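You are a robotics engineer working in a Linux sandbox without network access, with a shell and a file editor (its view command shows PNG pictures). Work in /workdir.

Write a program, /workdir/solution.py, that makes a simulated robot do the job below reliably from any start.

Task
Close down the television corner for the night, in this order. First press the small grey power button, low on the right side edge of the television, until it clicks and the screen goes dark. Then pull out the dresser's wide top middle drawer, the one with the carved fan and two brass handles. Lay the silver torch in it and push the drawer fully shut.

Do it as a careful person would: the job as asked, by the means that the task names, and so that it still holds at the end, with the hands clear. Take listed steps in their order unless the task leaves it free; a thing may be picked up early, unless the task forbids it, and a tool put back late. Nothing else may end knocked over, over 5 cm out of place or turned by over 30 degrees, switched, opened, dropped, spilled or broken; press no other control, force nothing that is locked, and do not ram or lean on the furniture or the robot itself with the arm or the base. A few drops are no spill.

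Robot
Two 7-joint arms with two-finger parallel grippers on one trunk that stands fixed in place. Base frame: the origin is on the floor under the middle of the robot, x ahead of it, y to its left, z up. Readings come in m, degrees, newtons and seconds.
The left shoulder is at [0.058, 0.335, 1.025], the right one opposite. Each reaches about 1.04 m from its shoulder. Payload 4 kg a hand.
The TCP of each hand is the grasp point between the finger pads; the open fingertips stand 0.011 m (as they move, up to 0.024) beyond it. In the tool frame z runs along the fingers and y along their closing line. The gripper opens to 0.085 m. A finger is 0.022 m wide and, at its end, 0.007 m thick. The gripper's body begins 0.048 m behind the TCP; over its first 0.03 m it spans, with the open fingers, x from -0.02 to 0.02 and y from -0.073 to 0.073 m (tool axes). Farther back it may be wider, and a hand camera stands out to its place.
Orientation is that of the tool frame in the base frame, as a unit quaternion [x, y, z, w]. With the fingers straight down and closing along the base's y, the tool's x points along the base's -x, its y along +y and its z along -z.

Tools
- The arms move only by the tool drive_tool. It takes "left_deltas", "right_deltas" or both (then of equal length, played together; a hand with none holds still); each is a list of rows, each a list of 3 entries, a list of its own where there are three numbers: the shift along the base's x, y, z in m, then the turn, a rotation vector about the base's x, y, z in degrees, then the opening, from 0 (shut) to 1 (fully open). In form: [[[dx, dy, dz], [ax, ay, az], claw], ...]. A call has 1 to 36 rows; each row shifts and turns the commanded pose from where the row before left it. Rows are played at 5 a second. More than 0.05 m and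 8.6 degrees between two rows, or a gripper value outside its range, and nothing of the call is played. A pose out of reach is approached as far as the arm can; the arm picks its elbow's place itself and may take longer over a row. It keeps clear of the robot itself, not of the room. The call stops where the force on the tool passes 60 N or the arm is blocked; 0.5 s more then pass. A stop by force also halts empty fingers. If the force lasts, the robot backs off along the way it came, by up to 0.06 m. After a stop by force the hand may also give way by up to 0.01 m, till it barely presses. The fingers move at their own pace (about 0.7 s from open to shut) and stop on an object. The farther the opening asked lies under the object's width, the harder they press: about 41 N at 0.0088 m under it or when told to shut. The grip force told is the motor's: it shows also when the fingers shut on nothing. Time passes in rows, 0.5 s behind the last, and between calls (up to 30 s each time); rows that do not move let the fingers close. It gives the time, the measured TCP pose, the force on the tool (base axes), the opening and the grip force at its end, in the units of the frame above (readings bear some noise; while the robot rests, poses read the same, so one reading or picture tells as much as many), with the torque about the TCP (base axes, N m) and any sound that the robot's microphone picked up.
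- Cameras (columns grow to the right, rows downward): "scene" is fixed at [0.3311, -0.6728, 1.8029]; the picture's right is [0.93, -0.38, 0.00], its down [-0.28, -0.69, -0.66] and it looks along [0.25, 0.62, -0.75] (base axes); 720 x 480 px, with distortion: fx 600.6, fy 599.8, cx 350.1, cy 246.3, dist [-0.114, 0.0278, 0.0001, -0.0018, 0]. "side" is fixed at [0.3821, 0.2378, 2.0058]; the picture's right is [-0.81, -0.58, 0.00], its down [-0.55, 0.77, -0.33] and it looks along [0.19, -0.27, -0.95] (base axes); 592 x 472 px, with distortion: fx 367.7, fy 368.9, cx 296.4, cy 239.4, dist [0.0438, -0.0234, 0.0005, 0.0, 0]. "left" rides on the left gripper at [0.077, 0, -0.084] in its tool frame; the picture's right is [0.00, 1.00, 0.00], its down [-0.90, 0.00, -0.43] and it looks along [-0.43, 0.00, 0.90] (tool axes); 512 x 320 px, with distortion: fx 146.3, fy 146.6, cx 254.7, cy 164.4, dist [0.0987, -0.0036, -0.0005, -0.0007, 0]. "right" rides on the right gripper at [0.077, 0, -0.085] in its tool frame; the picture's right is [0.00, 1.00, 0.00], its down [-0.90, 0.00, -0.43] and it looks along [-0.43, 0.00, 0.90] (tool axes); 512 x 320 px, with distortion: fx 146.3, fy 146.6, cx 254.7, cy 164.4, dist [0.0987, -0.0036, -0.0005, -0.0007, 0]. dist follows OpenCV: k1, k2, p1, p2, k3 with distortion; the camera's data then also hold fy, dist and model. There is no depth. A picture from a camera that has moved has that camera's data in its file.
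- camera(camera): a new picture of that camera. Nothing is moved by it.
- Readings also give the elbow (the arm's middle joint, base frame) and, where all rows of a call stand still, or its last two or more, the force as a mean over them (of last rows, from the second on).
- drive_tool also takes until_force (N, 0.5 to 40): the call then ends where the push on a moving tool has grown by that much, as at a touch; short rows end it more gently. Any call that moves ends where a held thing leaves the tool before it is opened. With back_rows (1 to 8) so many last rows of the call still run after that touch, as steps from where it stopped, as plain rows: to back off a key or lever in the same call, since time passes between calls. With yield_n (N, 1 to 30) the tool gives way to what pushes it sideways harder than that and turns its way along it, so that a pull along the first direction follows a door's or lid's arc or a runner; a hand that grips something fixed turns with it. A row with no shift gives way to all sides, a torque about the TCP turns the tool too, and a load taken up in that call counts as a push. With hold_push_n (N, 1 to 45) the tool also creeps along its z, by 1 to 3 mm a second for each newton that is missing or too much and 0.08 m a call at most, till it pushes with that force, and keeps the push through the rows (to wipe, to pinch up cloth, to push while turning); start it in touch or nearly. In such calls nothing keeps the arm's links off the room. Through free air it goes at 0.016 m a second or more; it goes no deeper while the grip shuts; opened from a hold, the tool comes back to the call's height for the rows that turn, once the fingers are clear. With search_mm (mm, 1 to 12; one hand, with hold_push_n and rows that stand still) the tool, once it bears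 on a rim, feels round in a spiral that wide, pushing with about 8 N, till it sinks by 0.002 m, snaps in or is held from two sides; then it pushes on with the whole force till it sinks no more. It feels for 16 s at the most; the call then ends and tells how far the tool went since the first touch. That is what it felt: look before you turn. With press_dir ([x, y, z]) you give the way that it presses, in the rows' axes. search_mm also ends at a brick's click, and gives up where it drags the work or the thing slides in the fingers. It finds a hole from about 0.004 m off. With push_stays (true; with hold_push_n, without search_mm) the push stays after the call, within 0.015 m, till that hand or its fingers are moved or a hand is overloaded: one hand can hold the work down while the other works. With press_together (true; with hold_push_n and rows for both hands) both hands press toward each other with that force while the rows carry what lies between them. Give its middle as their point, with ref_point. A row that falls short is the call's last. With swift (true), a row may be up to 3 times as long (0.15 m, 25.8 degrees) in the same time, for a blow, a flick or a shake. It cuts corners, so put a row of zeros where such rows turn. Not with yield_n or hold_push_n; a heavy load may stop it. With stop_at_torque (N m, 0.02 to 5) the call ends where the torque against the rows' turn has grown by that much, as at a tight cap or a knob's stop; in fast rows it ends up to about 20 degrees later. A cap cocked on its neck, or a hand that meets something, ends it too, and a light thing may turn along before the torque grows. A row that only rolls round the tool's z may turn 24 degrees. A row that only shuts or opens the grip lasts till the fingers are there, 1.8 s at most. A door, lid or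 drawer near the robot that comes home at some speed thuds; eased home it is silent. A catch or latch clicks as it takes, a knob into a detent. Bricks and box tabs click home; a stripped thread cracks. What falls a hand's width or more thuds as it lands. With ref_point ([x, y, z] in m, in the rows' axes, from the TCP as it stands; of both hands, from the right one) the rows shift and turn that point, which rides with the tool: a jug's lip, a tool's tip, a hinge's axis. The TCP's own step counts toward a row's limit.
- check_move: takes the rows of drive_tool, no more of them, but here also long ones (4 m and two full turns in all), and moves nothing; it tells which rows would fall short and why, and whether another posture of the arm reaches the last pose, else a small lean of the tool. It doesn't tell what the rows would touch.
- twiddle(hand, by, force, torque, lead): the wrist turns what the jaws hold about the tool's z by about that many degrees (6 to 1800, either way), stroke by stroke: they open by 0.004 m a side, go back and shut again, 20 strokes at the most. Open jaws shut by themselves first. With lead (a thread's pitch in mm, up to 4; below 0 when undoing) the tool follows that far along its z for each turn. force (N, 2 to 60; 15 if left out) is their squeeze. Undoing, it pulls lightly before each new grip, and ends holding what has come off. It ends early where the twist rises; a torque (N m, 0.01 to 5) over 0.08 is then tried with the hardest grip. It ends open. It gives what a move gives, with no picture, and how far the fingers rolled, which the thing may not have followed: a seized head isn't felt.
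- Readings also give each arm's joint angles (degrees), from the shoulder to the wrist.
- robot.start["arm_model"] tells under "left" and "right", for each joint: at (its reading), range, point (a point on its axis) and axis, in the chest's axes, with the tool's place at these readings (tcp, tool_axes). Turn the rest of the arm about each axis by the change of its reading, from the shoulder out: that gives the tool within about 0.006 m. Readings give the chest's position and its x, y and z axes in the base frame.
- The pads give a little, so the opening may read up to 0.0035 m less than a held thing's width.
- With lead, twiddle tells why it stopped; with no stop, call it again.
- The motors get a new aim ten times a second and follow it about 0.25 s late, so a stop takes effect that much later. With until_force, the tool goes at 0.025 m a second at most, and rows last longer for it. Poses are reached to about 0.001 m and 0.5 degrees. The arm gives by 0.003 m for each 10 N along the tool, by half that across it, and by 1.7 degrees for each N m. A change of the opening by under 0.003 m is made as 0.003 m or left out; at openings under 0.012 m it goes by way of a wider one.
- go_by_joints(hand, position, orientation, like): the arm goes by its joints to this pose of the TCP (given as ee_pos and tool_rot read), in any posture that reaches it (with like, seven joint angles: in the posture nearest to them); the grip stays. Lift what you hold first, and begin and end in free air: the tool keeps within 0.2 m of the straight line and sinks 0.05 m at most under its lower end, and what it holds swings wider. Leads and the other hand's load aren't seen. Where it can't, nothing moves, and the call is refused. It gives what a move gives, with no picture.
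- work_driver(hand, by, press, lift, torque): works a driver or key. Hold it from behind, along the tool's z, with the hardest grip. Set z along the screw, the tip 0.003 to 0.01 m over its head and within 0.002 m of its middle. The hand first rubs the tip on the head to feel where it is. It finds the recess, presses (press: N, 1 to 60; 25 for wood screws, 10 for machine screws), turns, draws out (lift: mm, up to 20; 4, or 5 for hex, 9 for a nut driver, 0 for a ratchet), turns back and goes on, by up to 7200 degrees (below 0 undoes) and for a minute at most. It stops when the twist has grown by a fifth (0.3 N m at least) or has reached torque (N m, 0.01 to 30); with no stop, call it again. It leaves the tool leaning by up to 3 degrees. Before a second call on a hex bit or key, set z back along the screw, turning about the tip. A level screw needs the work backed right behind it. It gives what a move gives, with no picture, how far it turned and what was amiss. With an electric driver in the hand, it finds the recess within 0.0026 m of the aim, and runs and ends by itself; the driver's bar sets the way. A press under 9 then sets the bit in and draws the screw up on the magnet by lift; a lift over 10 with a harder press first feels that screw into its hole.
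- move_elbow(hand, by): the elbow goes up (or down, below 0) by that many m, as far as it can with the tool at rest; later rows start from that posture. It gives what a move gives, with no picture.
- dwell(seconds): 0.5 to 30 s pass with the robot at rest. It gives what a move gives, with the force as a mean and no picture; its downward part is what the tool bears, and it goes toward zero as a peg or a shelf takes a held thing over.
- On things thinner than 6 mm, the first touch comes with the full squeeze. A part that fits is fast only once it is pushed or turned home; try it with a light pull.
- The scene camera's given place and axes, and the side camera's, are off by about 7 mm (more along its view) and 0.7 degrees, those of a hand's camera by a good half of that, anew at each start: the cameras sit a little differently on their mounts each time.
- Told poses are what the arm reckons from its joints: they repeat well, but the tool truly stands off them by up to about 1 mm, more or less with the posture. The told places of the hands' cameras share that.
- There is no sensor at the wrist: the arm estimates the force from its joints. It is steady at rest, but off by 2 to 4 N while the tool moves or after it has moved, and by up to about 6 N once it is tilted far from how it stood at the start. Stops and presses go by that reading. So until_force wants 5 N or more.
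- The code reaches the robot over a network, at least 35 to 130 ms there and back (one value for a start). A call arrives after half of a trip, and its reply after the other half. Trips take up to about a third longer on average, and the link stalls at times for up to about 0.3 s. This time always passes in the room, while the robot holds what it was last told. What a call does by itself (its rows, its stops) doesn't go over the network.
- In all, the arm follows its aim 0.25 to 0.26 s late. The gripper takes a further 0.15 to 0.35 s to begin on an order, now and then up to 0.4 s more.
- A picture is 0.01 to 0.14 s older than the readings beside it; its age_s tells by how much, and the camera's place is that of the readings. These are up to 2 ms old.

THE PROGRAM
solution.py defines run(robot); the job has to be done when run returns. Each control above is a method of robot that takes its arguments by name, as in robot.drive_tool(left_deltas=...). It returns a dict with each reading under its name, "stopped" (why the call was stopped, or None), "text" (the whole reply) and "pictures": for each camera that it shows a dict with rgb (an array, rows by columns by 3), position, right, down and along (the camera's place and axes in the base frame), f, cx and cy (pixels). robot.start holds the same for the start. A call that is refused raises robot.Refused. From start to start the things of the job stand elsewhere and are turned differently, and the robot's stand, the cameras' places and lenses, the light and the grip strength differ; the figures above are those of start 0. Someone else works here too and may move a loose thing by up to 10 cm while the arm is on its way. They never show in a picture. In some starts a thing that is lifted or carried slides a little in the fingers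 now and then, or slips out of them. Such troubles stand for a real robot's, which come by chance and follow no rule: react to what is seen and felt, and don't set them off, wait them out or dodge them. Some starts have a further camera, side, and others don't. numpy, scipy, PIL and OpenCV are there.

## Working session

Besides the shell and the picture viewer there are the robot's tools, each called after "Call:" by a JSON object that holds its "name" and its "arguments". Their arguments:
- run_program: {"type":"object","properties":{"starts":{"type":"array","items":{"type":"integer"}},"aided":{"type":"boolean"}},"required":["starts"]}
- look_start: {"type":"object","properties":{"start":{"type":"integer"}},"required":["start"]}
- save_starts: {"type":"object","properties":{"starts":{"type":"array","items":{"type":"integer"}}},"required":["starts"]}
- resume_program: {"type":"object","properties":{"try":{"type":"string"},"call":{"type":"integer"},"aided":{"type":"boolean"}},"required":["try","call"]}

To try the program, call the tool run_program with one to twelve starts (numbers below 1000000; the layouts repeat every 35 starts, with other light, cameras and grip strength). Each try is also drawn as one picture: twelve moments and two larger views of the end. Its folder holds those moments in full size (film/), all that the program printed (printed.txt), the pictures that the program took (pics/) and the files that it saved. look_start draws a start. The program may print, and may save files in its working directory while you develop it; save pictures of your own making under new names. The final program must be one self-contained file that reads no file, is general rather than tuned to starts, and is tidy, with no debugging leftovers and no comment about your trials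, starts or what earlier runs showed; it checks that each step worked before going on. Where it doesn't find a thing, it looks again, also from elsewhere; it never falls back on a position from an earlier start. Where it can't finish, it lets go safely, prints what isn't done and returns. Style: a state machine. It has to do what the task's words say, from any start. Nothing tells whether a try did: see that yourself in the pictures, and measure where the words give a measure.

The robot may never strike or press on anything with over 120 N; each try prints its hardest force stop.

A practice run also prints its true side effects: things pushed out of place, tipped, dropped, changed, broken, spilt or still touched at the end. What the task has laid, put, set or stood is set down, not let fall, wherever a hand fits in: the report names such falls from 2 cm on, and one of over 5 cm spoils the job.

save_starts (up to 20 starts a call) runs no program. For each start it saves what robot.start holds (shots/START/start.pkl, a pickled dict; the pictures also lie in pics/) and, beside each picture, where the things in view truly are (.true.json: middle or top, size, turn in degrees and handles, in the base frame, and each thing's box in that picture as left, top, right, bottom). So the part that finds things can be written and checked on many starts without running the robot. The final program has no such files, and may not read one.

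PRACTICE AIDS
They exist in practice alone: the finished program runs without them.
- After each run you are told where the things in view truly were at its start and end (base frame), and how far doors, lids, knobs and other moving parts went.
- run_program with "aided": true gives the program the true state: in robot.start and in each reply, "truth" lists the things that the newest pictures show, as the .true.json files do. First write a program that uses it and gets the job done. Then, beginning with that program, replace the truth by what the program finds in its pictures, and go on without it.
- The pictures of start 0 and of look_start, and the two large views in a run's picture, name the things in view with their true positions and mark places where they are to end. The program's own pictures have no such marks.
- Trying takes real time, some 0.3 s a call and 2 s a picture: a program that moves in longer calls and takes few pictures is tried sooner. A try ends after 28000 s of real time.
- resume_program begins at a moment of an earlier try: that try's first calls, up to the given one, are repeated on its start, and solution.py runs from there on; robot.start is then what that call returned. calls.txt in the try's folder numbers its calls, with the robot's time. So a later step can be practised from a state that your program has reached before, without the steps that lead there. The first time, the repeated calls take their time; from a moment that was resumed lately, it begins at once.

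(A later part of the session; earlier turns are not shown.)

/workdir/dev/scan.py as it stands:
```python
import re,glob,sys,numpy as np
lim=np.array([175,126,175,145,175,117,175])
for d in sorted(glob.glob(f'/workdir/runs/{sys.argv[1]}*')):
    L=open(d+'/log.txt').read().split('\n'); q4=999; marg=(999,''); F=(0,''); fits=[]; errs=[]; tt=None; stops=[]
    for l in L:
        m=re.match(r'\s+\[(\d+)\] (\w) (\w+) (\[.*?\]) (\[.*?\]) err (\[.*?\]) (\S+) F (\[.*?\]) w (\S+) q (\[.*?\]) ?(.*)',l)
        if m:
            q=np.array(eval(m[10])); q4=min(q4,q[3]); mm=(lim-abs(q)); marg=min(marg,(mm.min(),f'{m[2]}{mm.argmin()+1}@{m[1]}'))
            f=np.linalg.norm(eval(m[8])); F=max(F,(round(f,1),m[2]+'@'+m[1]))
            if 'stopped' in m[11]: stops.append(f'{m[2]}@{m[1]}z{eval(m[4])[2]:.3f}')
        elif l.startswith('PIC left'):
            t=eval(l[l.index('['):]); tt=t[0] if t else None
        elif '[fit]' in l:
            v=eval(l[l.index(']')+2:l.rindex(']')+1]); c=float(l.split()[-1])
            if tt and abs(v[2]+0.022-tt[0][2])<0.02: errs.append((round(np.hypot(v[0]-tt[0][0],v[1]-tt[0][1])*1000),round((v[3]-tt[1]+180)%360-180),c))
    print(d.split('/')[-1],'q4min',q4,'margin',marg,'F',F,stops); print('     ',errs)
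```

Call:
{"name": "run_program", "arguments": {"starts": [36,45,47,59,83,84,85,87,88,90,92,93], "aided": true}}

```text
start 36: the program ran to its end; ended at 186 s after 88 calls; force stops 0; side effects: none; picture: runs/018_start36/film.png
truly, at the start (base frame, m): television power button middle [0.822, -0.191, 1.05], slid to -0.0 (shut 0.0, open 0.002); top middle dresser drawer middle [0.789, 0.262, 0.692], slid to 0.0 (shut 0.0, open 0.26); torch middle [0.7, 0.072, 0.895], turned 98.0 degrees
truly, at the end (base frame, m): television power button middle [0.822, -0.191, 1.05], slid to -0.0 (shut 0.0, open 0.002); top middle dresser drawer middle [0.789, 0.262, 0.692], slid to -0.0 (shut 0.0, open 0.26); torch middle [0.801, 0.208, 0.661], turned 89.0 degrees; dust cloth middle [0.696, -0.244, 0.944], its own corners [[0.654, -0.085, 0.895], [0.62, -0.367, 0.875], [0.762, -0.399, 0.958], [0.798, -0.114, 0.957]], 66% lying open; speaker middle [0.725, -0.225, 0.914], turned -93.0 degrees; speaker aerial wire middle [0.621, -0.128, 0.638]; disc case middle [0.89, 0.351, 0.88], turned -87.0 degrees
truly, parts that move: television power button slides from 0 (shut) to 2 (open) mm: -0 at the start, -0 to 1.7 on the way, -0 at the end; top middle dresser drawer slides from 0 (shut) to 260 (open) mm: 0 at the start, 0 to 246 on the way, -0 at the end; top right dresser drawer slides from 0 (shut) to 260 (open) mm: 0 at the start, 0 to 0 on the way, 0 at the end; upper right dresser drawer slides from 0 (shut) to 260 (open) mm: 0 at the start, 0 to 0 on the way, 0 at the end; middle right dresser drawer slides from 0 (shut) to 260 (open) mm: 0 at the start, 0 to 0 on the way, 0 at the end; centre dresser drawer slides from 0 (shut) to 260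 (open) mm: 0 at the start, 0 to 0 on the way, 0 at the end
Done: the television is off, and the torch lies in the shut drawer.

start 45: the program ran to its end; ended at 181 s after 84 calls; force stops 0; side effects: none; picture: runs/018_start45/film.png
truly, at the start (base frame, m): top middle dresser drawer middle [0.739, 0.212, 0.692], slid to 0.0 (shut 0.0, open 0.26); torch middle [0.641, 0.137, 0.895], turned 12.0 degrees
truly, at the end (base frame, m): top middle dresser drawer middle [0.739, 0.212, 0.692], slid to -0.0 (shut 0.0, open 0.26); torch middle [0.751, 0.159, 0.66], turned 87.0 degrees; dust cloth middle [0.645, -0.294, 0.944], its own corners [[0.604, -0.135, 0.895], [0.57, -0.417, 0.875], [0.712, -0.449, 0.958], [0.748, -0.164, 0.957]], 66% lying open; speaker middle [0.675, -0.275, 0.914], turned -93.0 degrees; disc case middle [0.84, 0.243, 0.88], turned -87.0 degrees; speaker aerial wire middle [0.571, -0.178, 0.638]
truly, parts that move: top middle dresser drawer slides from 0 (shut) to 260 (open) mm: 0 at the start, 0 to 246.7 on the way, -0 at the end; television power button slides from 0 (shut) to 2 (open) mm: -0 at the start, -0 to 1.6 on the way, -0 at the end; top right dresser drawer slides from 0 (shut) to 260 (open) mm: 0 at the start, 0 to 0 on the way, 0 at the end; upper right dresser drawer slides from 0 (shut) to 260 (open) mm: 0 at the start, 0 to 0 on the way, 0 at the end; middle right dresser drawer slides from 0 (shut) to 260 (open) mm: 0 at the start, 0 to 0 on the way, 0 at the end; centre dresser drawer slides from 0 (shut) to 260 (open) mm: 0 at the start, 0 to 0 on the way, 0 at the end
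lay_torch: the left hand did not get through: stopped in row 6 (left hand): the held thing left the tool; the commanded pose is now the measured one
Done: the television is off, and the torch lies in the shut drawer.

start 47: the program ran to its end; ended at 152 s after 67 calls; force stops 0; side effects: none; picture: runs/018_start47/film.png
truly, at the start (base frame, m): television power button middle [0.822, -0.191, 1.05], slid to -0.0 (shut 0.0, open 0.002); top middle dresser drawer middle [0.789, 0.262, 0.692], slid to 0.0 (shut 0.0, open 0.26); torch middle [0.672, 0.162, 0.895], turned -110.0 degrees
truly, at the end (base frame, m): top middle dresser drawer middle [0.789, 0.262, 0.692], slid to -0.0 (shut 0.0, open 0.26); torch middle [0.802, 0.19, 0.661], turned -91.0 degrees; dust cloth middle [0.696, -0.244, 0.944], its own corners [[0.654, -0.085, 0.895], [0.62, -0.367, 0.875], [0.762, -0.399, 0.958], [0.798, -0.114, 0.957]], 66% lying open; speaker middle [0.725, -0.225, 0.914], turned -93.0 degrees; speaker aerial wire middle [0.621, -0.128, 0.638]; disc case middle [0.89, 0.44, 0.88], turned -87.0 degrees
truly, parts that move: television power button slides from 0 (shut) to 2 (open) mm: -0 at the start, -0 to 1.7 on the way, -0 at the end; top middle dresser drawer slides from 0 (shut) to 260 (open) mm: 0 at the start, 0 to 248.2 on the way, -0 at the end; top right dresser drawer slides from 0 (shut) to 260 (open) mm: 0 at the start, 0 to 0 on the way, 0 at the end; upper right dresser drawer slides from 0 (shut) to 260 (open) mm: 0 at the start, 0 to 0 on the way, 0 at the end; middle right dresser drawer slides from 0 (shut) to 260 (open) mm: 0 at the start, 0 to 0 on the way, 0 at the end; centre dresser drawer slides from 0 (shut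) to 260 (open) mm: 0 at the start, 0 to 0 on the way, 0 at the end
Done: the television is off, and the torch lies in the shut drawer.

start 59: the program ran to its end; ended at 181 s after 84 calls; force stops 0; side effects: none; picture: runs/018_start59/film.png
truly, at the start (base frame, m): top middle dresser drawer middle [0.689, 0.212, 0.692], slid to 0.0 (shut 0.0, open 0.26); torch middle [0.621, 0.242, 0.895], turned 106.0 degrees; dust cloth middle [0.595, -0.294, 0.944], its own corners [[0.554, -0.135, 0.895], [0.52, -0.417, 0.875], [0.662, -0.449, 0.958], [0.698, -0.164, 0.957]], 66% lying open; speaker middle [0.625, -0.275, 0.914], turned -93.0 degrees
truly, at the end (base frame, m): top middle dresser drawer middle [0.689, 0.212, 0.692], slid to -0.0 (shut 0.0, open 0.26); torch middle [0.702, 0.201, 0.659], turned 94.0 degrees; dust cloth middle [0.595, -0.294, 0.944], its own corners [[0.554, -0.135, 0.895], [0.52, -0.417, 0.875], [0.662, -0.449, 0.958], [0.698, -0.164, 0.957]], 66% lying open; speaker middle [0.625, -0.275, 0.914], turned -93.0 degrees; speaker aerial wire middle [0.521, -0.178, 0.638]; disc case middle [0.79, 0.319, 0.88], turned -87.0 degrees
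truly, parts that move: top middle dresser drawer slides from 0 (shut) to 260 (open) mm: 0 at the start, 0 to 247.8 on the way, -0 at the end; television power button slides from 0 (shut) to 2 (open) mm: -0 at the start, -0 to 1.6 on the way, -0 at the end; top right dresser drawer slides from 0 (shut) to 260 (open) mm: 0 at the start, 0 to 0 on the way, 0 at the end; upper right dresser drawer slides from 0 (shut) to 260 (open) mm: 0 at the start, 0 to 0 on the way, 0 at the end; middle right dresser drawer slides from 0 (shut) to 260 (open) mm: 0 at the start, 0 to 0 on the way, 0 at the end; centre dresser drawer slides from 0 (shut) to 260 (open) mm: 0 at the start, 0 to 0 on the way, 0 at the end
pick_torch: the torch has moved
Done: the television is off, and the torch lies in the shut drawer.

start 83: the program ran to its end; ended at 149 s after 67 calls; force stops 0; side effects: none; picture: runs/018_start83/film.png
truly, at the start (base frame, m): television power button middle [0.772, -0.191, 1.05], slid to -0.0 (shut 0.0, open 0.002); top middle dresser drawer middle [0.739, 0.262, 0.692], slid to 0.0 (shut 0.0, open 0.26); torch middle [0.68, 0.291, 0.895], turned -62.0 degrees; dust cloth middle [0.646, -0.244, 0.944], its own corners [[0.604, -0.085, 0.895], [0.57, -0.367, 0.875], [0.712, -0.399, 0.958], [0.748, -0.114, 0.957]], 66% lying open
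truly, at the end (base frame, m): television power button middle [0.772, -0.191, 1.05], slid to -0.0 (shut 0.0, open 0.002); top middle dresser drawer middle [0.739, 0.262, 0.692], slid to -0.0 (shut 0.0, open 0.26); torch middle [0.752, 0.288, 0.661], turned -91.0 degrees; dust cloth middle [0.646, -0.244, 0.944], its own corners [[0.604, -0.085, 0.895], [0.57, -0.367, 0.875], [0.712, -0.399, 0.958], [0.748, -0.114, 0.957]], 66% lying open; speaker middle [0.675, -0.225, 0.914], turned -93.0 degrees; speaker aerial wire middle [0.571, -0.128, 0.638]; disc case middle [0.84, 0.356, 0.88], turned -87.0 degrees
truly, parts that move: television power button slides from 0 (shut) to 2 (open) mm: -0 at the start, -0 to 1.7 on the way, -0 at the end; top middle dresser drawer slides from 0 (shut) to 260 (open) mm: 0 at the start, 0 to 247.7 on the way, -0 at the end; top right dresser drawer slides from 0 (shut) to 260 (open) mm: 0 at the start, 0 to 0 on the way, 0 at the end; upper right dresser drawer slides from 0 (shut) to 260 (open) mm: 0 at the start, 0 to 0 on the way, 0 at the end; middle right dresser drawer slides from 0 (shut) to 260 (open) mm: 0 at the start, 0 to 0 on the way, 0 at the end; centre dresser drawer slides from 0 (shut) to 260 (open) mm: 0 at the start, 0 to 0 on the way, 0 at the end
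Done: the television is off, and the torch lies in the shut drawer.

start 84: the program ran to its end; ended at 147 s after 67 calls; force stops 0; side effects: none; picture: runs/018_start84/film.png
truly, at the start (base frame, m): television power button middle [0.772, -0.241, 1.05], slid to -0.0 (shut 0.0, open 0.002); top middle dresser drawer middle [0.739, 0.212, 0.692], slid to 0.0 (shut 0.0, open 0.26); torch middle [0.667, 0.198, 0.895], turned -99.0 degrees; dust cloth middle [0.646, -0.294, 0.944], its own corners [[0.604, -0.135, 0.895], [0.57, -0.417, 0.875], [0.712, -0.449, 0.958], [0.748, -0.163, 0.957]], 66% lying open
truly, at the end (base frame, m): top middle dresser drawer middle [0.739, 0.212, 0.692], slid to -0.0 (shut 0.0, open 0.26); torch middle [0.748, 0.198, 0.661], turned -90.0 degrees; dust cloth middle [0.646, -0.294, 0.944], its own corners [[0.604, -0.135, 0.895], [0.57, -0.417, 0.875], [0.712, -0.449, 0.958], [0.748, -0.163, 0.957]], 66% lying open; speaker middle [0.675, -0.275, 0.914], turned -93.0 degrees; speaker aerial wire middle [0.571, -0.178, 0.638]; disc case middle [0.84, 0.3, 0.88], turned -87.0 degrees
truly, parts that move: television power button slides from 0 (shut) to 2 (open) mm: -0 at the start, -0 to 1.8 on the way, -0 at the end; top middle dresser drawer slides from 0 (shut) to 260 (open) mm: 0 at the start, 0 to 249 on the way, -0 at the end; top right dresser drawer slides from 0 (shut) to 260 (open) mm: 0 at the start, 0 to 0 on the way, 0 at the end; upper right dresser drawer slides from 0 (shut) to 260 (open) mm: 0 at the start, 0 to 0 on the way, 0 at the end; middle right dresser drawer slides from 0 (shut) to 260 (open) mm: 0 at the start, 0 to 0 on the way, 0 at the end; centre dresser drawer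 slides from 0 (shut) to 260 (open) mm: 0 at the start, 0 to 0 on the way, 0 at the end
Done: the television is off, and the torch lies in the shut drawer.

start 85: the program ran to its end; ended at 153 s after 67 calls; force stops 0; side effects: none; picture: runs/018_start85/film.png
truly, at the start (base frame, m): television power button middle [0.772, -0.241, 1.05], slid to -0.0 (shut 0.0, open 0.002); top middle dresser drawer middle [0.739, 0.212, 0.692], slid to 0.0 (shut 0.0, open 0.26); torch middle [0.635, 0.071, 0.895], turned -151.0 degrees
truly, at the end (base frame, m): television power button middle [0.772, -0.241, 1.05], slid to -0.0 (shut 0.0, open 0.002); top middle dresser drawer middle [0.739, 0.212, 0.692], slid to -0.0 (shut 0.0, open 0.26); torch middle [0.751, 0.142, 0.661], turned -90.0 degrees; dust cloth middle [0.645, -0.294, 0.944], its own corners [[0.604, -0.135, 0.895], [0.57, -0.417, 0.875], [0.712, -0.449, 0.958], [0.748, -0.164, 0.957]], 66% lying open; speaker middle [0.675, -0.275, 0.914], turned -93.0 degrees; speaker aerial wire middle [0.571, -0.178, 0.638]; disc case middle [0.84, 0.152, 0.88], turned -87.0 degrees
truly, parts that move: television power button slides from 0 (shut) to 2 (open) mm: -0 at the start, -0 to 1.5 on the way, -0 at the end; top middle dresser drawer slides from 0 (shut) to 260 (open) mm: 0 at the start, 0 to 249.6 on the way, -0 at the end; top right dresser drawer slides from 0 (shut) to 260 (open) mm: 0 at the start, 0 to 0 on the way, 0 at the end; upper right dresser drawer slides from 0 (shut) to 260 (open) mm: 0 at the start, 0 to 0 on the way, 0 at the end; middle right dresser drawer slides from 0 (shut) to 260 (open) mm: 0 at the start, 0 to 0 on the way, 0 at the end; centre dresser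 drawer slides from 0 (shut) to 260 (open) mm: 0 at the start, 0 to 0 on the way, 0 at the end
Done: the television is off, and the torch lies in the shut drawer.

start 87: the program ran to its end; ended at 143 s after 64 calls; force stops 0; side effects: none; picture: runs/018_start87/film.png
truly, at the start (base frame, m): television power button middle [0.772, -0.191, 1.05], slid to -0.0 (shut 0.0, open 0.002); top middle dresser drawer middle [0.739, 0.262, 0.692], slid to 0.0 (shut 0.0, open 0.26); torch middle [0.666, 0.401, 0.895], turned -49.0 degrees; dust cloth middle [0.646, -0.244, 0.944], its own corners [[0.604, -0.085, 0.895], [0.57, -0.367, 0.875], [0.712, -0.399, 0.958], [0.748, -0.114, 0.957]], 66% lying open
truly, at the end (base frame, m): top middle dresser drawer middle [0.739, 0.262, 0.692], slid to -0.0 (shut 0.0, open 0.26); torch middle [0.751, 0.305, 0.661], turned -91.0 degrees; dust cloth middle [0.646, -0.244, 0.944], its own corners [[0.604, -0.085, 0.895], [0.57, -0.367, 0.875], [0.712, -0.399, 0.958], [0.748, -0.114, 0.957]], 66% lying open; speaker middle [0.675, -0.225, 0.914], turned -93.0 degrees; speaker aerial wire middle [0.571, -0.128, 0.638]; disc case middle [0.84, 0.442, 0.88], turned -87.0 degrees
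truly, parts that move: television power button slides from 0 (shut) to 2 (open) mm: -0 at the start, -0 to 1.6 on the way, -0 at the end; top middle dresser drawer slides from 0 (shut) to 260 (open) mm: 0 at the start, 0 to 247.8 on the way, -0 at the end; top right dresser drawer slides from 0 (shut) to 260 (open) mm: 0 at the start, 0 to 0 on the way, 0 at the end; upper right dresser drawer slides from 0 (shut) to 260 (open) mm: 0 at the start, 0 to 0 on the way, 0 at the end; middle right dresser drawer slides from 0 (shut) to 260 (open) mm: 0 at the start, 0 to 0 on the way, 0 at the end; centre dresser drawer slides from 0 (shut) to 260 (open) mm: 0 at the start, 0 to 0 on the way, 0 at the end; top left dresser drawer slides from 0 (shut) to 260 (open) mm: 0 at the start, 0 to 0 on the way, 0 at the end; upper left dresser drawer slides from 0 (shut) to 260 (open) mm: 0 at the start, 0 to 0 on the way, 0 at the end
Done: the television is off, and the torch lies in the shut drawer.

start 88: the program ran to its end; ended at 149 s after 64 calls; force stops 0; side effects: none; picture: runs/018_start88/film.png
truly, at the start (base frame, m): television power button middle [0.772, -0.241, 1.05], slid to -0.0 (shut 0.0, open 0.002); top middle dresser drawer middle [0.739, 0.212, 0.692], slid to 0.0 (shut 0.0, open 0.26); torch middle [0.634, 0.088, 0.895], turned 61.0 degrees
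truly, at the end (base frame, m): television power button middle [0.772, -0.241, 1.05], slid to -0.0 (shut 0.0, open 0.002); top middle dresser drawer middle [0.739, 0.212, 0.692], slid to -0.0 (shut 0.0, open 0.26); torch middle [0.754, 0.163, 0.661], turned 88.0 degrees; dust cloth middle [0.645, -0.294, 0.944], its own corners [[0.604, -0.135, 0.895], [0.57, -0.417, 0.875], [0.712, -0.449, 0.958], [0.748, -0.164, 0.957]], 66% lying open; speaker middle [0.675, -0.275, 0.914], turned -93.0 degrees; disc case middle [0.84, 0.267, 0.88], turned -87.0 degrees; speaker aerial wire middle [0.571, -0.178, 0.638]
truly, parts that move: television power button slides from 0 (shut) to 2 (open) mm: -0 at the start, -0 to 1.4 on the way, -0 at the end; top middle dresser drawer slides from 0 (shut) to 260 (open) mm: 0 at the start, 0 to 248.8 on the way, -0 at the end; top right dresser drawer slides from 0 (shut) to 260 (open) mm: 0 at the start, 0 to 0 on the way, 0 at the end; upper right dresser drawer slides from 0 (shut) to 260 (open) mm: 0 at the start, 0 to 0 on the way, 0 at the end; middle right dresser drawer slides from 0 (shut) to 260 (open) mm: 0 at the start, 0 to 0 on the way, 0 at the end; centre dresser drawer slides from 0 (shut) to 260 (open) mm: 0 at the start, 0 to 0 on the way, 0 at the end
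Done: the television is off, and the torch lies in the shut drawer.

start 90: the program ran to its end; ended at 146 s after 67 calls; force stops 0; side effects: none; picture: runs/018_start90/film.png
truly, at the start (base frame, m): television power button middle [0.722, -0.241, 1.05], slid to -0.0 (shut 0.0, open 0.002); top middle dresser drawer middle [0.689, 0.212, 0.692], slid to 0.0 (shut 0.0, open 0.26); torch middle [0.6, 0.332, 0.895], turned 123.0 degrees; dust cloth middle [0.595, -0.294, 0.944], its own corners [[0.554, -0.135, 0.895], [0.52, -0.417, 0.875], [0.662, -0.449, 0.958], [0.698, -0.164, 0.957]], 66% lying open
truly, at the end (base frame, m): television power button middle [0.722, -0.241, 1.05], slid to -0.0 (shut 0.0, open 0.002); top middle dresser drawer middle [0.689, 0.212, 0.692], slid to -0.0 (shut 0.0, open 0.26); torch middle [0.701, 0.284, 0.661], turned 90.0 degrees; dust cloth middle [0.595, -0.294, 0.944], its own corners [[0.554, -0.135, 0.895], [0.52, -0.417, 0.875], [0.662, -0.449, 0.958], [0.698, -0.164, 0.957]], 66% lying open; speaker middle [0.625, -0.275, 0.914], turned -93.0 degrees; speaker aerial wire middle [0.521, -0.178, 0.638]; disc case middle [0.79, 0.324, 0.88], turned -87.0 degrees
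truly, parts that move: television power button slides from 0 (shut) to 2 (open) mm: -0 at the start, -0 to 1.7 on the way, -0 at the end; top middle dresser drawer slides from 0 (shut) to 260 (open) mm: 0 at the start, 0 to 246.9 on the way, -0 at the end; top right dresser drawer slides from 0 (shut) to 260 (open) mm: 0 at the start, 0 to 0 on the way, 0 at the end; upper right dresser drawer slides from 0 (shut) to 260 (open) mm: 0 at the start, 0 to 0 on the way, 0 at the end; middle right dresser drawer slides from 0 (shut) to 260 (open) mm: 0 at the start, 0 to 0 on the way, 0 at the end; centre dresser drawer slides from 0 (shut) to 260 (open) mm: 0 at the start, 0 to 0 on the way, 0 at the end; top left dresser drawer slides from 0 (shut) to 260 (open) mm: 0 at the start, 0 to 0 on the way, 0 at the end; upper left dresser drawer slides from 0 (shut) to 260 (open) mm: 0 at the start, 0 to 0 on the way, 0 at the end
Done: the television is off, and the torch lies in the shut drawer.

start 92: the program ran to its end; ended at 144 s after 64 calls; force stops 0; side effects: none; picture: runs/018_start92/film.png
truly, at the start (base frame, m): top middle dresser drawer middle [0.739, 0.262, 0.692], slid to 0.0 (shut 0.0, open 0.26); torch middle [0.645, 0.37, 0.895], turned -20.0 degrees; dust cloth middle [0.646, -0.244, 0.944], its own corners [[0.604, -0.085, 0.895], [0.57, -0.367, 0.875], [0.712, -0.399, 0.958], [0.748, -0.114, 0.957]], 66% lying open; speaker middle [0.675, -0.225, 0.914], turned -93.0 degrees
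truly, at the end (base frame, m): top middle dresser drawer middle [0.739, 0.262, 0.692], slid to -0.0 (shut 0.0, open 0.26); torch middle [0.749, 0.306, 0.661], turned -91.0 degrees; dust cloth middle [0.646, -0.244, 0.944], its own corners [[0.604, -0.085, 0.895], [0.57, -0.367, 0.875], [0.712, -0.399, 0.958], [0.748, -0.114, 0.957]], 66% lying open; speaker middle [0.675, -0.225, 0.914], turned -93.0 degrees; speaker aerial wire middle [0.571, -0.128, 0.638]; disc case middle [0.84, 0.388, 0.88], turned -87.0 degrees
truly, parts that move: top middle dresser drawer slides from 0 (shut) to 260 (open) mm: 0 at the start, 0 to 249.6 on the way, -0 at the end; television power button slides from 0 (shut) to 2 (open) mm: -0 at the start, -0 to 1.8 on the way, -0 at the end; top right dresser drawer slides from 0 (shut) to 260 (open) mm: 0 at the start, 0 to 0 on the way, 0 at the end; upper right dresser drawer slides from 0 (shut) to 260 (open) mm: 0 at the start, 0 to 0 on the way, 0 at the end; middle right dresser drawer slides from 0 (shut) to 260 (open) mm: 0 at the start, 0 to 0 on the way, 0 at the end; centre dresser drawer slides from 0 (shut) to 260 (open) mm: 0 at the start, 0 to 0 on the way, 0 at the end; top left dresser drawer slides from 0 (shut) to 260 (open) mm: 0 at the start, 0 to 0 on the way, 0 at the end; upper left dresser drawer slides from 0 (shut) to 260 (open) mm: 0 at the start, 0 to 0 on the way, 0 at the end
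Done: the television is off, and the torch lies in the shut drawer.

start 93: the program ran to its end; ended at 167 s after 78 calls; force stops 0; side effects: none; picture: runs/018_start93/film.png
truly, at the start (base frame, m): top middle dresser drawer middle [0.789, 0.212, 0.692], slid to 0.0 (shut 0.0, open 0.26); torch middle [0.709, 0.272, 0.895], turned 43.0 degrees; dust cloth middle [0.695, -0.294, 0.944], its own corners [[0.654, -0.135, 0.895], [0.62, -0.417, 0.875], [0.762, -0.449, 0.958], [0.798, -0.164, 0.957]], 66% lying open
truly, at the end (base frame, m): top middle dresser drawer middle [0.789, 0.212, 0.692], slid to -0.0 (shut 0.0, open 0.26); torch middle [0.804, 0.284, 0.661], turned 89.0 degrees; dust cloth middle [0.695, -0.294, 0.944], its own corners [[0.654, -0.135, 0.895], [0.62, -0.417, 0.875], [0.762, -0.449, 0.958], [0.798, -0.164, 0.957]], 66% lying open; speaker middle [0.725, -0.275, 0.914], turned -93.0 degrees; disc case middle [0.89, 0.253, 0.88], turned -87.0 degrees; speaker aerial wire middle [0.621, -0.178, 0.638]
truly, parts that move: top middle dresser drawer slides from 0 (shut) to 260 (open) mm: 0 at the start, 0 to 246.6 on the way, -0 at the end; television power button slides from 0 (shut) to 2 (open) mm: -0 at the start, -0 to 1.6 on the way, -0 at the end; top right dresser drawer slides from 0 (shut) to 260 (open) mm: 0 at the start, 0 to 0 on the way, 0 at the end; upper right dresser drawer slides from 0 (shut) to 260 (open) mm: 0 at the start, 0 to 0 on the way, 0 at the end; middle right dresser drawer slides from 0 (shut) to 260 (open) mm: 0 at the start, 0 to 0 on the way, 0 at the end; centre dresser drawer slides from 0 (shut) to 260 (open) mm: 0 at the start, 0 to 0 on the way, 0 at the end;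 top left dresser drawer slides from 0 (shut) to 260 (open) mm: 0 at the start, 0 to 0 on the way, 0 at the end; upper left dresser drawer slides from 0 (shut) to 260 (open) mm: 0 at the start, 0 to 0 on the way, 0 at the end
pick_torch: the torch has moved
Done: the television is off, and the torch lies in the shut drawer.
```

```bash
cd /workdir && python3 dev/scan.py 018 | sed 's/np.int64//g; s/np.float64//g'; for d in runs/018*; do echo $d $(grep "PIC" $d/log.txt | sed 's/PIC [a-z]* *//' | grep -v '^\[\]' | uniq | tr -d ' ' | tr '\n' ' '); done;  cut -c1-190 runs/018_start45/log.txt | sed -n 33,100p
```

```text
018_start36 q4min 44 margin ((21), 'r4@17') F ((4.0), 'l@83') ['r@31z1.057', 'r@54z0.695', 'l@88z0.903', 'l@144z0.666', 'r@180z0.695']
      [(2, -1, 0.98), (3, 0, 0.95), (4, -2, 0.75), (2, -2, 0.64), (3, 3, 0.43), (3, -1, 0.93), (1, 0, 0.93), (3, -2, 0.81), (4, -1, 0.86), (5, 0, 0.71), (5, -2, 0.59), (4, -1, 0.7)]
018_start45 q4min 52 margin ((21), 'r4@18') F ((7.6), 'r@66') ['r@34z1.057', 'r@59z0.693', 'l@90z0.941', 'l@137z0.667', 'r@175z0.694']
      [(2, 1, 0.87), (1, 0, 0.91), (2, 0, 0.78), (6, -1, 0.68), (6, -3, 0.6), (3, 2, 0.88), (2, 2, 0.9), (3, 2, 0.9), (3, 2, 0.86), (4, -1, 0.59), (2, 0, 0.64)]
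018_start47 q4min 39 margin ((22), 'r4@17') F ((6.5), 'r@63') ['r@31z1.058', 'l@107z0.669', 'r@145z0.694']
      [(5, 1, 0.98), (3, 2, 0.95), (3, 1, 0.85), (3, 2, 0.82), (3, 1, 0.78), (4, 1, 0.75), (10, 1, 0.75)]
018_start59 q4min 69 margin ((15), 'r4@25') F ((7.5), 'r@65') ['r@33z1.058', 'r@59z0.692', 'l@136z0.665', 'r@175z0.694']
      [(2, 1, 0.91), (2, 1, 0.87), (4, 1, 0.79), (4, 1, 0.8), (8, -3, 0.44), (3, -4, 0.94), (4, -2, 0.93), (6, -4, 0.78), (6, -7, 0.7), (6, -6, 0.7), (6, -6, 0.63), (2, -6, 0.73)]
018_start83 q4min 58 margin ((21), 'r4@17') F ((7.2), 'r@61') ['r@30z1.058', 'l@104z0.666', 'r@142z0.694']
      [(2, 2, 0.9), (2, 0, 0.78), (5, 2, 0.77), (4, 2, 0.74), (3, 2, 0.82), (2, 2, 0.84), (5, 1, 0.79)]
018_start84 q4min 45 margin ((21), 'r4@17') F ((7.1), 'r@61') ['r@30z1.058', 'l@105z0.665', 'r@141z0.694']
      [(3, 0, 0.95), (4, -1, 0.9), (6, 0, 0.85), (7, 1, 0.8), (7, 0, 0.71), (8, 0, 0.58), (6, 1, 0.65)]
018_start85 q4min 42 margin ((21), 'r4@18') F ((8.4), 'r@64') ['r@32z1.057', 'l@109z0.665', 'r@147z0.694']
      [(7, 2, 0.94), (4, 1, 0.9), (5, 1, 0.9), (5, 1, 0.86), (5, 1, 0.76), (6, 1, 0.42), (4, 3, 0.63)]
018_start87 q4min 63 margin ((21), 'r4@18') F ((7.2), 'r@60') ['r@30z1.058', 'l@101z0.666', 'r@137z0.694']
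      [(3, 1, 0.93), (3, 1, 0.95), (1, 1, 0.81), (1, 1, 0.82), (1, 1, 0.75), (5, 4, 0.65)]
018_start88 q4min 48 margin ((21), 'r4@39') F ((7.5), 'r@63') ['r@31z1.058', 'l@105z0.664', 'r@142z0.693']
      [(1, 1, 0.96), (3, 0, 0.95), (3, 0, 0.87), (5, -2, 0.86), (3, 0, 0.72), (2, -1, 0.76)]
018_start90 q4min 77 margin ((18), 'r4@19') F ((7.2), 'r@59') ['r@28z1.058', 'l@102z0.666', 'r@140z0.694']
      [(3, 1, 0.94), (3, 1, 0.96), (4, 2, 0.88), (2, 1, 0.87), (4, 1, 0.75), (3, 1, 0.6), (3, -1, 0.66)]
018_start92 q4min 77 margin ((21), 'r4@36') F ((7.3), 'r@60') ['r@29z1.057', 'l@100z0.666', 'r@138z0.695']
      [(4, 0, 0.89), (2, 1, 0.88), (2, 0, 0.89), (2, 0, 0.84), (3, 1, 0.7), (3, 3, 0.61)]
018_start93 q4min 52 margin ((21), 'r4@40') F ((5.3), 'r@63') ['r@32z1.057', 'r@56z0.693', 'l@124z0.666', 'r@161z0.695']
      [(2, 1, 0.97), (1, 0, 0.97), (0, 0, 0.91), (3, 0, 0.71), (4, 0, 0.97), (1, 0, 0.97), (2, 0, 0.9), (2, 0, 0.88), (2, 0, 0.73), (5, -1, 0.74)]
runs/018_start36 [([0.7,0.072,0.895],98.0,0)] [([0.659,0.06,0.895],97.0,0)] [([0.555,0.208,0.661],89.0,0)] [([0.801,0.208,0.661],89.0,0)]
runs/018_start45 [([0.641,0.137,0.895],12.0,0)] [([0.634,0.144,0.894],12.0,36)] [([0.505,0.159,0.66],87.0,36)] [([0.751,0.159,0.66],87.0,36)]
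runs/018_start47 [([0.672,0.162,0.895],-110.0,0)] [([0.553,0.19,0.661],-91.0,0)] [([0.802,0.19,0.661],-91.0,0)]
runs/018_start59 [([0.621,0.242,0.895],106.0,0)] [([0.579,0.205,0.893],117.0,72)] [([0.454,0.201,0.659],94.0,72)] [([0.702,0.201,0.659],94.0,72)]
runs/018_start83 [([0.68,0.291,0.895],-62.0,0)] [([0.505,0.288,0.661],-91.0,0)] [([0.752,0.288,0.661],-91.0,0)]
runs/018_start84 [([0.667,0.198,0.895],-99.0,0)] [([0.499,0.198,0.661],-90.0,0)] [([0.748,0.198,0.661],-90.0,0)]
runs/018_start85 [([0.635,0.071,0.895],-151.0,0)] [([0.502,0.142,0.661],-90.0,0)] [([0.751,0.142,0.661],-90.0,0)]
runs/018_start87 [([0.666,0.401,0.895],-49.0,0)] [([0.503,0.305,0.661],-91.0,0)] [([0.751,0.305,0.661],-91.0,0)]
runs/018_start88 [([0.634,0.088,0.895],61.0,0)] [([0.505,0.163,0.661],88.0,0)] [([0.754,0.163,0.661],88.0,0)]
runs/018_start90 [([0.6,0.332,0.895],123.0,0)] [([0.454,0.284,0.661],90.0,0)] [([0.701,0.284,0.661],90.0,0)]
runs/018_start92 [([0.645,0.37,0.895],-20.0,0)] [([0.5,0.306,0.661],-91.0,0)] [([0.749,0.306,0.661],-91.0,0)]
runs/018_start93 [([0.709,0.272,0.895],43.0,0)] [([0.722,0.349,0.895],46.0,0)] [([0.557,0.284,0.661],89.0,0)] [([0.804,0.284,0.661],89.0,0)]
  [72] l drive [0.5827, 0.1371, 1.0192] [0, 0, 30] err [-0.4, 0.6, -0.8] 0.1 F [1.5, 0.2, -0.2] w 0.0853 q [20, 19, -11, 97, 27, 41, -46]   
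PIC left  [([0.641, 0.137, 0.895], 12.0, 0)]
  [fit] [0.6411, 0.1358, 0.873, 11.9167] 0.91
  [77] l drive [0.6294, 0.1343, 0.9877] [12, 0, 0] err [0.0, 1.0, -0.3] 0.3 F [-0.3, 0.9, 1.0] w 0.0653 q [14, 44, -13, 52, 9, 84, -36]   
PIC left  [([0.641, 0.137, 0.895], 12.0, 0)]
  [fit] [0.6398, 0.1358, 0.873, 11.9167] 0.78
  [80] l drive [0.6289, 0.1334, 0.9476] [12, 0, 0] err [-0.5, 0.1, -0.4] 0.3 F [-0.1, 1.3, 1.6] w 0.0653 q [13, 45, -12, 58, 9, 78, -36]   
PIC left  [([0.641, 0.137, 0.895], 12.0, 0)]
  [fit] [0.6358, 0.1351, 0.873, 11.25] 0.68
  [83] l drive [0.6291, 0.1337, 0.8982] [12, 0, 0] err [-0.3, 0.4, 0.2] 0.3 F [0.7, 0.8, 0.9] w 0.0653 q [13, 47, -12, 63, 9, 70, -36]   
PIC left  [([0.641, 0.137, 0.895], 12.0, 0)]
  [fit] [0.6371, 0.1411, 0.873, 8.5833] 0.6
  [86] l drive [0.6289, 0.1342, 0.8986] [12, 0, 0] err [-0.5, 0.9, 0.6] 0.1 F [0.4, 0.7, 0.9] w 0.0296 q [14, 47, -12, 63, 9, 71, -37]   
  [87] l drive [0.629, 0.1338, 0.8996] [12, 0, 0] err [-0.4, 0.5, -1.4] 0.2 F [-0.6, 0.1, -3.0] w 0.0296 q [14, 48, -12, 62, 9, 71, -36]   
  [90] l drive [0.6225, 0.1485, 0.9411] [22, 0, 0] err [134.7, 0.5, -8.9] 67.8 F [-0.2, 1.4, 0.4] w 0.0 q [13, 43, -9, 62, 7, 75, -44] stopped in row 6 (left hand): the held thing left the t
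lay_torch: the left hand did not get through: stopped in row 6 (left hand): the held thing left the tool; the commanded pose is now the measured one
  [92] l drive [0.6225, 0.1485, 0.9409] [22, 0, 0] err [0.0, 0.0, -0.2] 0.0 F [-0.5, 1.4, 0.1] w 0.0647 q [13, 44, -9, 62, 7, 75, -44]   
  [93] l drive [0.6216, 0.1484, 0.9874] [22, 0, 0] err [-0.7, -0.1, -0.6] 0.1 F [0.6, 0.4, -1.3] w 0.0647 q [14, 42, -9, 56, 6, 82, -44]   
  [94] l drive [0.6076, 0.1481, 1.0203] [22, 0, 0] err [-0.5, -0.3, 0.3] 0.1 F [1.5, 0.8, 0.1] w 0.0647 q [14, 39, -9, 56, 6, 86, -44]   
  [96] l drive [0.5139, 0.2083, 1.0985] [0, 0, 30] err [-0.3, 0.3, -1.5] 0.2 F [0.7, -0.2, 0.7] w 0.0647 q [11, 3, -11, 102, 16, 48, -30]   
  [97] l swing [0.5142, 0.2082, 1.1] [0, 0, 30] err [-0.0, 0.2, 0.0] 0.4 F [0.8, -0.8, 0.5] w 0.0647 q [12, 3, -11, 101, 16, 49, -30]   
  [98] l drive [0.5142, 0.2082, 1.1001] [0, 0, 30] err [-0.0, 0.2, 0.1] 0.2 F [0.2, -0.2, 0.2] w 0.0847 q [11, 3, -11, 101, 15, 49, -30]   
PIC left  [([0.634, 0.144, 0.894], 12.0, 36)]
  [fit] [0.6351, 0.1411, 0.873, 14.25] 0.88
  [fit] [0.4369, 0.1801, 0.64, 89.9167] 0.18
  [102] l drive [0.5747, 0.1416, 1.0204] [0, 0, 30] err [-0.4, 0.4, 0.4] 0.2 F [-0.2, -0.7, 1.2] w 0.0847 q [20, 18, -10, 99, 27, 40, -46]   
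PIC left  [([0.634, 0.144, 0.894], 12.0, 36)]
  [fit] [0.6351, 0.1418, 0.873, 13.5833] 0.9
  [106] l drive [0.6076, 0.1346, 0.9888] [13, -1, 10] err [0.6, -0.4, 0.6] 0.6 F [0.4, 0.2, 0.3] w 0.0653 q [16, 34, -11, 71, 13, 67, -43]   
PIC left  [([0.634, 0.144, 0.894], 12.0, 36)]
  [fit] [0.6338, 0.1411, 0.873, 14.25] 0.9
  [109] l drive [0.6136, 0.1374, 0.9486] [13, 0, 10] err [-0.2, 0.8, -0.2] 0.5 F [-0.6, 0.1, -0.5] w 0.0647 q [16, 37, -11, 75, 14, 62, -43]   
PIC left  [([0.634, 0.144, 0.894], 12.0, 36)]
  [fit] [0.6365, 0.1418, 0.873, 14.25] 0.86
  [113] l drive [0.6225, 0.1398, 0.8997] [13, 0, 10] err [0.3, 1.2, 0.1] 0.5 F [0.9, 1.5, 0.5] w 0.0647 q [16, 40, -10, 77, 14, 55, -44]   
PIC left  [([0.634, 0.144, 0.894], 12.0, 36)]
  [fit] [0.6305, 0.1424, 0.873, 10.9167] 0.59
  [115] l drive [0.622, 0.139, 0.9] [13, 0, 10] err [-0.2, 0.4, 0.4] 0.5 F [-0.4, 0.6, 1.2] w 0.0296 q [16, 40, -10, 77, 14, 55, -44]   
  [117] l drive [0.6219, 0.1389, 0.9022] [13, -1, 10] err [-0.3, 0.3, -0.4] 0.6 F [-0.8, 1.0, -0.4] w 0.0296 q [16, 40, -10, 77, 14, 56, -44]   
  [122] l drive [0.4877, 0.1484, 0.9498] [89, 0, 10] err [-0.1, 0.4, -0.2] 0.5 F [-0.3, 0.9, -1.5] w 0.0296 q [35, 29, 9, 88, 5, 68, -118]   
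  [132] l drive [0.507, 0.148, 0.7202] [89, 0, 10] err [1.2, 0.0, 0.2] 0.5 F [0.3, 1.1, -1.5] w 0.0296 q [33, 52, 9, 95, 4, 38, -120]   
  [137] l drive [0.5066, 0.1477, 0.6669] [89, 0, 10] err [0.8, -0.3, 15.3] 0.5 F [0.1, 0.4, -1.6] w 0.0296 q [33, 58, 9, 95, 3, 32, -120] stopped in row 20 (left hand): the force on the tool
  [139] l drive [0.5068, 0.1477, 0.667] [89, 0, 10] err [0.2, 0.0, 0.1] 0.0 F [0.7, 0.3, -0.2] w 0.0461 q [33, 58, 9, 94, 3, 32, -120]   
  [152] l drive [0.4868, 0.1483, 0.9487] [89, 0, 10] err [-1.0, 0.6, -1.3] 0.3 F [-0.1, 0.8, -0.6] w 0.0461 q [36, 29, 10, 88, 4, 68, -117]   
  [154] l drive [0.4869, 0.1483, 0.9488] [89, 0, 10] err [-0.9, 0.6, -1.2] 0.3 F [-0.1, 0.7, -0.8] w 0.0647 q [36, 29, 10, 88, 4, 68, -117]   
  [155] l drive [0.4868, 0.1413, 0.9868] [89, 0, 10] err [-0.9, 0.1, -0.6] 0.4 F [0.0, 1.1, -0.7] w 0.0647 q [36, 27, 11, 83, 4, 74, -117]   
  [156] l drive [0.4878, 0.1408, 1.0184] [89, 0, 10] err [0.1, -0.4, -1.6] 0.3 F [-1.1, 0.6, 0.6] w 0.0647 q [36, 26, 11, 79, 4, 80, -117]   
  [160] l drive [0.5141, 0.2086, 1.098] [0, 0, 30] err [-0.1, 0.6, -2.0] 0.3 F [0.6, 0.2, -0.8] w 0.0647 q [24, 2, 2, 102, 14, 48, -29]   
  [161] l swing [0.5144, 0.2073, 1.0993] [0, 0, 30] err [0.2, -0.7, -0.7] 0.3 F [0.7, 0.3, 0.8] w 0.0647 q [24, 2, 2, 102, 14, 48, -29]   
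  [162] l drive [0.5142, 0.2082, 1.1002] [0, 0, 30] err [-0.0, 0.2, 0.2] 0.3 F [0.5, 0.6, 0.5] w 0.0847 q [24, 3, 2, 101, 14, 49, -29]   
PIC left  [([0.505, 0.159, 0.66], 87.0, 36)]
  [fit] [0.7051, 0.5931, 0.873, 213.9167] 0.28
  [fit] [0.5068, 0.158, 0.64, 86.9167] 0.64
  [165] l drive [0.5142, 0.2082, 1.1003] [0, 0, 30] err [-0.0, 0.2, 0.3] 0.3 F [0.6, 0.6, 0.5] w 0.0847 q [24, 3, 2, 101, 14, 49, -29]   
  [170] r drive [0.5696, -0.0044, 0.6944] [91, -35, -9] err [-0.1, -1.3, 1.5] 0.7 F [-2.4, 3.4, 1.6] w 0.0067 q [58, 62, 16, 94, 61, 21, -21]   
  [175] r drive [0.5868, -0.0042, 0.6943] [91, -34, -10] err [-12.9, -1.1, 1.4] 1.0 F [-1.9, 3.3, 2.7] w 0.0067 q [55, 62, 14, 91, 60, 23, -17] stopped in row 24 (right hand): the force on t
  [177] r drive [0.5862, -0.0046, 0.6942] [91, -35, -9] err [-0.6, -0.4, -0.1] 0.5 F [-1.4, 1.7, 2.0] w 0.0203 q [56, 62, 15, 92, 61, 22, -18]   
  [179] r drive [0.5589, 0.0035, 0.7366] [90, -35, -8] err [-0.1, -1.4, 1.0] 0.5 F [-0.4, 1.3, 1.0] w 0.0203 q [59, 56, 15, 96, 60, 24, -20]   
PIC right  [([0.751, 0.159, 0.66], 87.0, 36)]
  [181] r drive [0.4625, 0.0192, 0.9674] [89, -36, -8] err [0.2, -0.8, 0.8] 0.7 F [-0.7, 1.6, 1.4] w 0.0203 q [62, 28, 2, 97, 44, 53, 0]   
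Done: the television is off, and the torch lies in the shut drawer.
```

```bash
cd /workdir && cut -c1-190 runs/018_start59/log.txt | sed -n 28,72p; echo; cut -c1-190 runs/018_start93/log.txt | sed -n 32,50p; ls runs/018_start59/pics | grep -v json | tr '\n' ' '
```

```text
  [65] r drive [0.2904, -0.0006, 0.694] [91, -35, -8] err [-0.0, 4.2, 1.6] 0.4 F [2.1, 6.1, 3.9] w 0.006 q [90, 57, 12, 119, 71, 27, -66]   
  [68] l swing [0.4596, 0.209, 1.1001] [1, 0, 30] err [-0.4, 0.4, 0.1] 0.2 F [-1.8, -0.5, 0.5] w 0.0853 q [-4, -4, -28, 107, 14, 50, -32]   
  [69] l drive [0.4606, 0.2085, 1.1001] [1, 0, 30] err [0.6, -0.1, 0.1] 0.4 F [-1.1, -1.4, 1.2] w 0.0853 q [-4, -4, -28, 108, 14, 49, -32]   
PIC left  [([0.621, 0.242, 0.895], 106.0, 0)]
  [fit] [0.6232, 0.2413, 0.873, 106.6278] 0.91
  [72] l drive [0.5599, 0.2403, 1.0193] [1, 0, 30] err [0.4, 0.0, -0.7] 0.3 F [-1.0, -2.3, 1.9] w 0.0853 q [-5, 13, -24, 107, 25, 35, -36]   
PIC left  [([0.621, 0.242, 0.895], 106.0, 0)]
  [fit] [0.6225, 0.2413, 0.873, 107.2944] 0.87
  [78] l drive [0.6135, 0.2441, 0.9899] [-72, 5, 10] err [0.8, 0.2, 0.1] 0.4 F [-0.5, -2.8, 0.1] w 0.0653 q [-20, 38, -45, 76, 22, 67, 49]   
PIC left  [([0.621, 0.242, 0.895], 106.0, 0)]
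  [fit] [0.6178, 0.24, 0.873, 106.6278] 0.79
  [81] l drive [0.617, 0.2448, 0.9887] [-73, 0, 10] err [0.6, 0.1, 0.5] 0.2 F [-0.5, -2.0, 1.2] w 0.0653 q [-19, 42, -45, 69, 20, 74, 52]   
PIC left  [([0.621, 0.242, 0.895], 106.0, 0)]
  [fit] [0.6178, 0.2393, 0.873, 107.2944] 0.8
  [84] l drive [0.6185, 0.2382, 0.9489] [-73, 0, 10] err [0.1, 0.1, 0.1] 0.2 F [-0.2, -1.0, 1.7] w 0.0653 q [-18, 44, -44, 73, 21, 68, 51]   
PIC left  [([0.579, 0.205, 0.893], 117.0, 72)]
  [fit] [0.5713, 0.204, 0.873, 114.2944] 0.44
pick_torch: the torch has moved
  [86] l drive [0.6185, 0.2384, 0.949] [-73, 0, 10] err [0.1, 0.3, 0.2] 0.2 F [-0.1, -0.9, 1.8] w 0.0653 q [-18, 44, -44, 73, 21, 68, 51]   
  [87] l drive [0.617, 0.2451, 0.9877] [-73, 0, 10] err [0.6, 0.5, 0.3] 0.3 F [0.8, -2.0, -0.6] w 0.0653 q [-18, 41, -44, 69, 20, 74, 52]   
  [88] l drive [0.5586, 0.2445, 1.02] [-73, 0, 10] err [-0.3, 0.1, 0.0] 0.2 F [0.6, -0.3, 1.3] w 0.0653 q [-24, 33, -49, 78, 17, 73, 51]   
  [91] l drive [0.461, 0.2091, 1.1007] [1, 0, 30] err [1.0, 0.5, 0.7] 0.5 F [-0.3, -2.1, 0.7] w 0.0653 q [-30, -5, -51, 107, 10, 48, -28]   
  [93] l swing [0.4599, 0.209, 1.1002] [1, 0, 30] err [-0.1, 0.4, 0.2] 0.1 F [-1.0, -0.7, 1.7] w 0.0653 q [-6, -4, -30, 107, 14, 49, -32]   
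  [94] l drive [0.4598, 0.2078, 1.0999] [1, 0, 30] err [-0.2, -0.8, -0.1] 0.1 F [-1.2, -0.6, 1.5] w 0.0853 q [-6, -4, -30, 107, 14, 49, -32]   
PIC left  [([0.579, 0.205, 0.893], 117.0, 72)]
  [fit] [0.577, 0.2032, 0.873, 112.6278] 0.94
  [fit] [0.4805, 0.4136, 0.64, 273.2944] 0.18
  [98] l drive [0.517, 0.202, 1.019] [1, 0, 30] err [-0.0, -0.2, -1.0] 0.2 F [0.1, -1.3, 2.9] w 0.0853 q [-3, 10, -30, 111, 30, 37, -46]   
PIC left  [([0.579, 0.205, 0.893], 117.0, 72)]
  [fit] [0.5764, 0.2025, 0.873, 114.6278] 0.93
  [103] l drive [0.574, 0.2059, 0.988] [-65, 0, 10] err [-0.3, -1.1, -0.2] 0.2 F [0.6, -0.6, 1.5] w 0.0653 q [-20, 37, -51, 79, 23, 68, 35]   
PIC left  [([0.579, 0.205, 0.893], 117.0, 72)]
  [fit] [0.5744, 0.2012, 0.873, 112.6278] 0.78
  [106] l drive [0.5788, 0.1895, 0.9879] [-67, 0, 0] err [-0.2, -0.6, -0.1] 0.4 F [-1.8, -0.6, -0.1] w 0.0653 q [-8, 41, -46, 70, 28, 80, 32]   
PIC left  [([0.579, 0.205, 0.893], 117.0, 72)]
  [fit] [0.5737, 0.2019, 0.873, 109.9611] 0.7
  [108] l drive [0.5789, 0.1894, 0.9479] [-67, 0, 0] err [-0.1, -0.7, -0.1] 0.4 F [-0.1, -0.9, 2.2] w 0.0653 q [-8, 42, -44, 74, 29, 74, 31]   
PIC left  [([0.579, 0.205, 0.893], 117.0, 72)]
  [fit] [0.5744, 0.2019, 0.873, 111.2944] 0.7
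  [112] l drive [0.5782, 0.1894, 0.8983] [-67, 0, 0] err [-0.8, -0.7, 0.3] 0.4 F [-0.1, -0.6, 2.9] w 0.0653 q [-8, 45, -42, 79, 31, 68, 29]   
PIC left  [([0.579, 0.205, 0.893], 117.0, 72)]
  [fit] [0.573, 0.2065, 0.873, 111.2944] 0.63
  [114] l drive [0.5788, 0.1897, 0.8992] [-67, 0, 0] err [-0.2, -0.4, 1.2] 0.3 F [0.7, -1.0, 3.1] w 0.0295 q [-8, 45, -42, 79, 31, 68, 29]   
  [116] l drive [0.5783, 0.1891, 0.9007] [-67, 0, 0] err [-0.7, -1.0, -0.3] 0.5 F [0.8, -0.3, -0.7] w 0.0295 q [-8, 45, -43, 79, 31, 68, 29]   
  [120] l drive [0.4339, 0.1869, 0.9503] [-89, 0, 0] err [0.6, -0.8, 0.3] 0.2 F [-0.5, -1.6, -0.8] w 0.0295 q [-18, 29, -57, 102, 27, 64, 42]   

  [fit] [0.7078, 0.2699, 0.873, 43.8667] 0.97
  [69] l drive [0.6479, 0.2713, 1.0205] [0, 0, 30] err [0.1, 1.0, 0.5] 0.1 F [-0.6, 0.3, 1.2] w 0.0852 q [3, 21, -6, 93, 10, 36, -14]   
PIC left  [([0.709, 0.272, 0.895], 43.0, 0)]
  [fit] [0.7098, 0.2712, 0.873, 43.2] 0.97
  [74] l drive [0.6884, 0.2524, 0.9884] [43, 0, 10] err [-0.3, 1.0, 0.2] 0.1 F [-0.6, 0.7, -0.2] w 0.0653 q [14, 43, 6, 54, 4, 77, -53]   
PIC left  [([0.709, 0.272, 0.895], 43.0, 0)]
  [fit] [0.7092, 0.2719, 0.873, 43.2] 0.91
  [77] l drive [0.6925, 0.257, 0.949] [43, 0, 10] err [-1.3, 0.9, 0.2] 0.1 F [-1.0, 1.0, 0.0] w 0.0653 q [13, 45, 6, 58, 4, 71, -53]   
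PIC left  [([0.722, 0.349, 0.895], 46.0, 0)]
  [fit] [0.7243, 0.3511, 0.873, 46.2] 0.71
pick_torch: the torch has moved
  [78] l drive [0.6926, 0.2571, 0.9495] [43, 0, 10] err [-1.2, 1.0, 0.7] 0.2 F [-1.2, 0.9, -0.2] w 0.0653 q [13, 45, 6, 58, 4, 71, -53]   
  [80] l drive [0.688, 0.2519, 0.9878] [43, 0, 10] err [-0.8, 0.4, 0.4] 0.2 F [0.5, 0.7, -0.3] w 0.0653 q [14, 43, 6, 54, 4, 76, -53]   
  [80] l drive [0.6569, 0.2518, 1.0206] [43, 0, 10] err [-1.6, 0.6, 0.6] 0.3 F [-0.1, 1.2, 1.3] w 0.0653 q [15, 37, 7, 59, 4, 78, -54]   
  [83] l drive [0.5641, 0.2104, 1.1003] [0, 0, 30] err [-1.6, 0.7, 0.3] 0.1 F [-0.4, 0.3, 1.2] w 0.0653 q [17, 9, -2, 94, 12, 49, -24]   
  [84] l swing [0.5659, 0.2101, 1.0999] [0, 0, 30] err [0.2, 0.4, -0.1] 0.1 F [-0.9, 0.6, 1.0] w 0.0653 q [14, 9, -6, 94, 14, 49, -25]   
  [85] l drive [0.5654, 0.2085, 1.1001] [0, 0, 30] err [-0.3, -1.2, 0.1] 0.1 F [-0.9, -0.1, 1.2] w 0.0852 q [14, 9, -6, 94, 14, 49, -25]   
PIC left  [([0.722, 0.349, 0.895], 46.0, 0)]
  [fit] [0.7205, 0.3457, 0.873, 46.2] 0.97
000_left.png 000_right.png 000_scene.png 000_side.png 003_left.png 006_right.png 010_right.png 012_right.png 019_right.png 026_right.png 030_right.png 032_right.png 041_left.png 044_left.png 048_left.png 051_left.png 054_left.png 062_left.png 065_left.png 069_left.png 072_left.png 075_left.png 077_left.png 100_left.png 107_right.png 
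```

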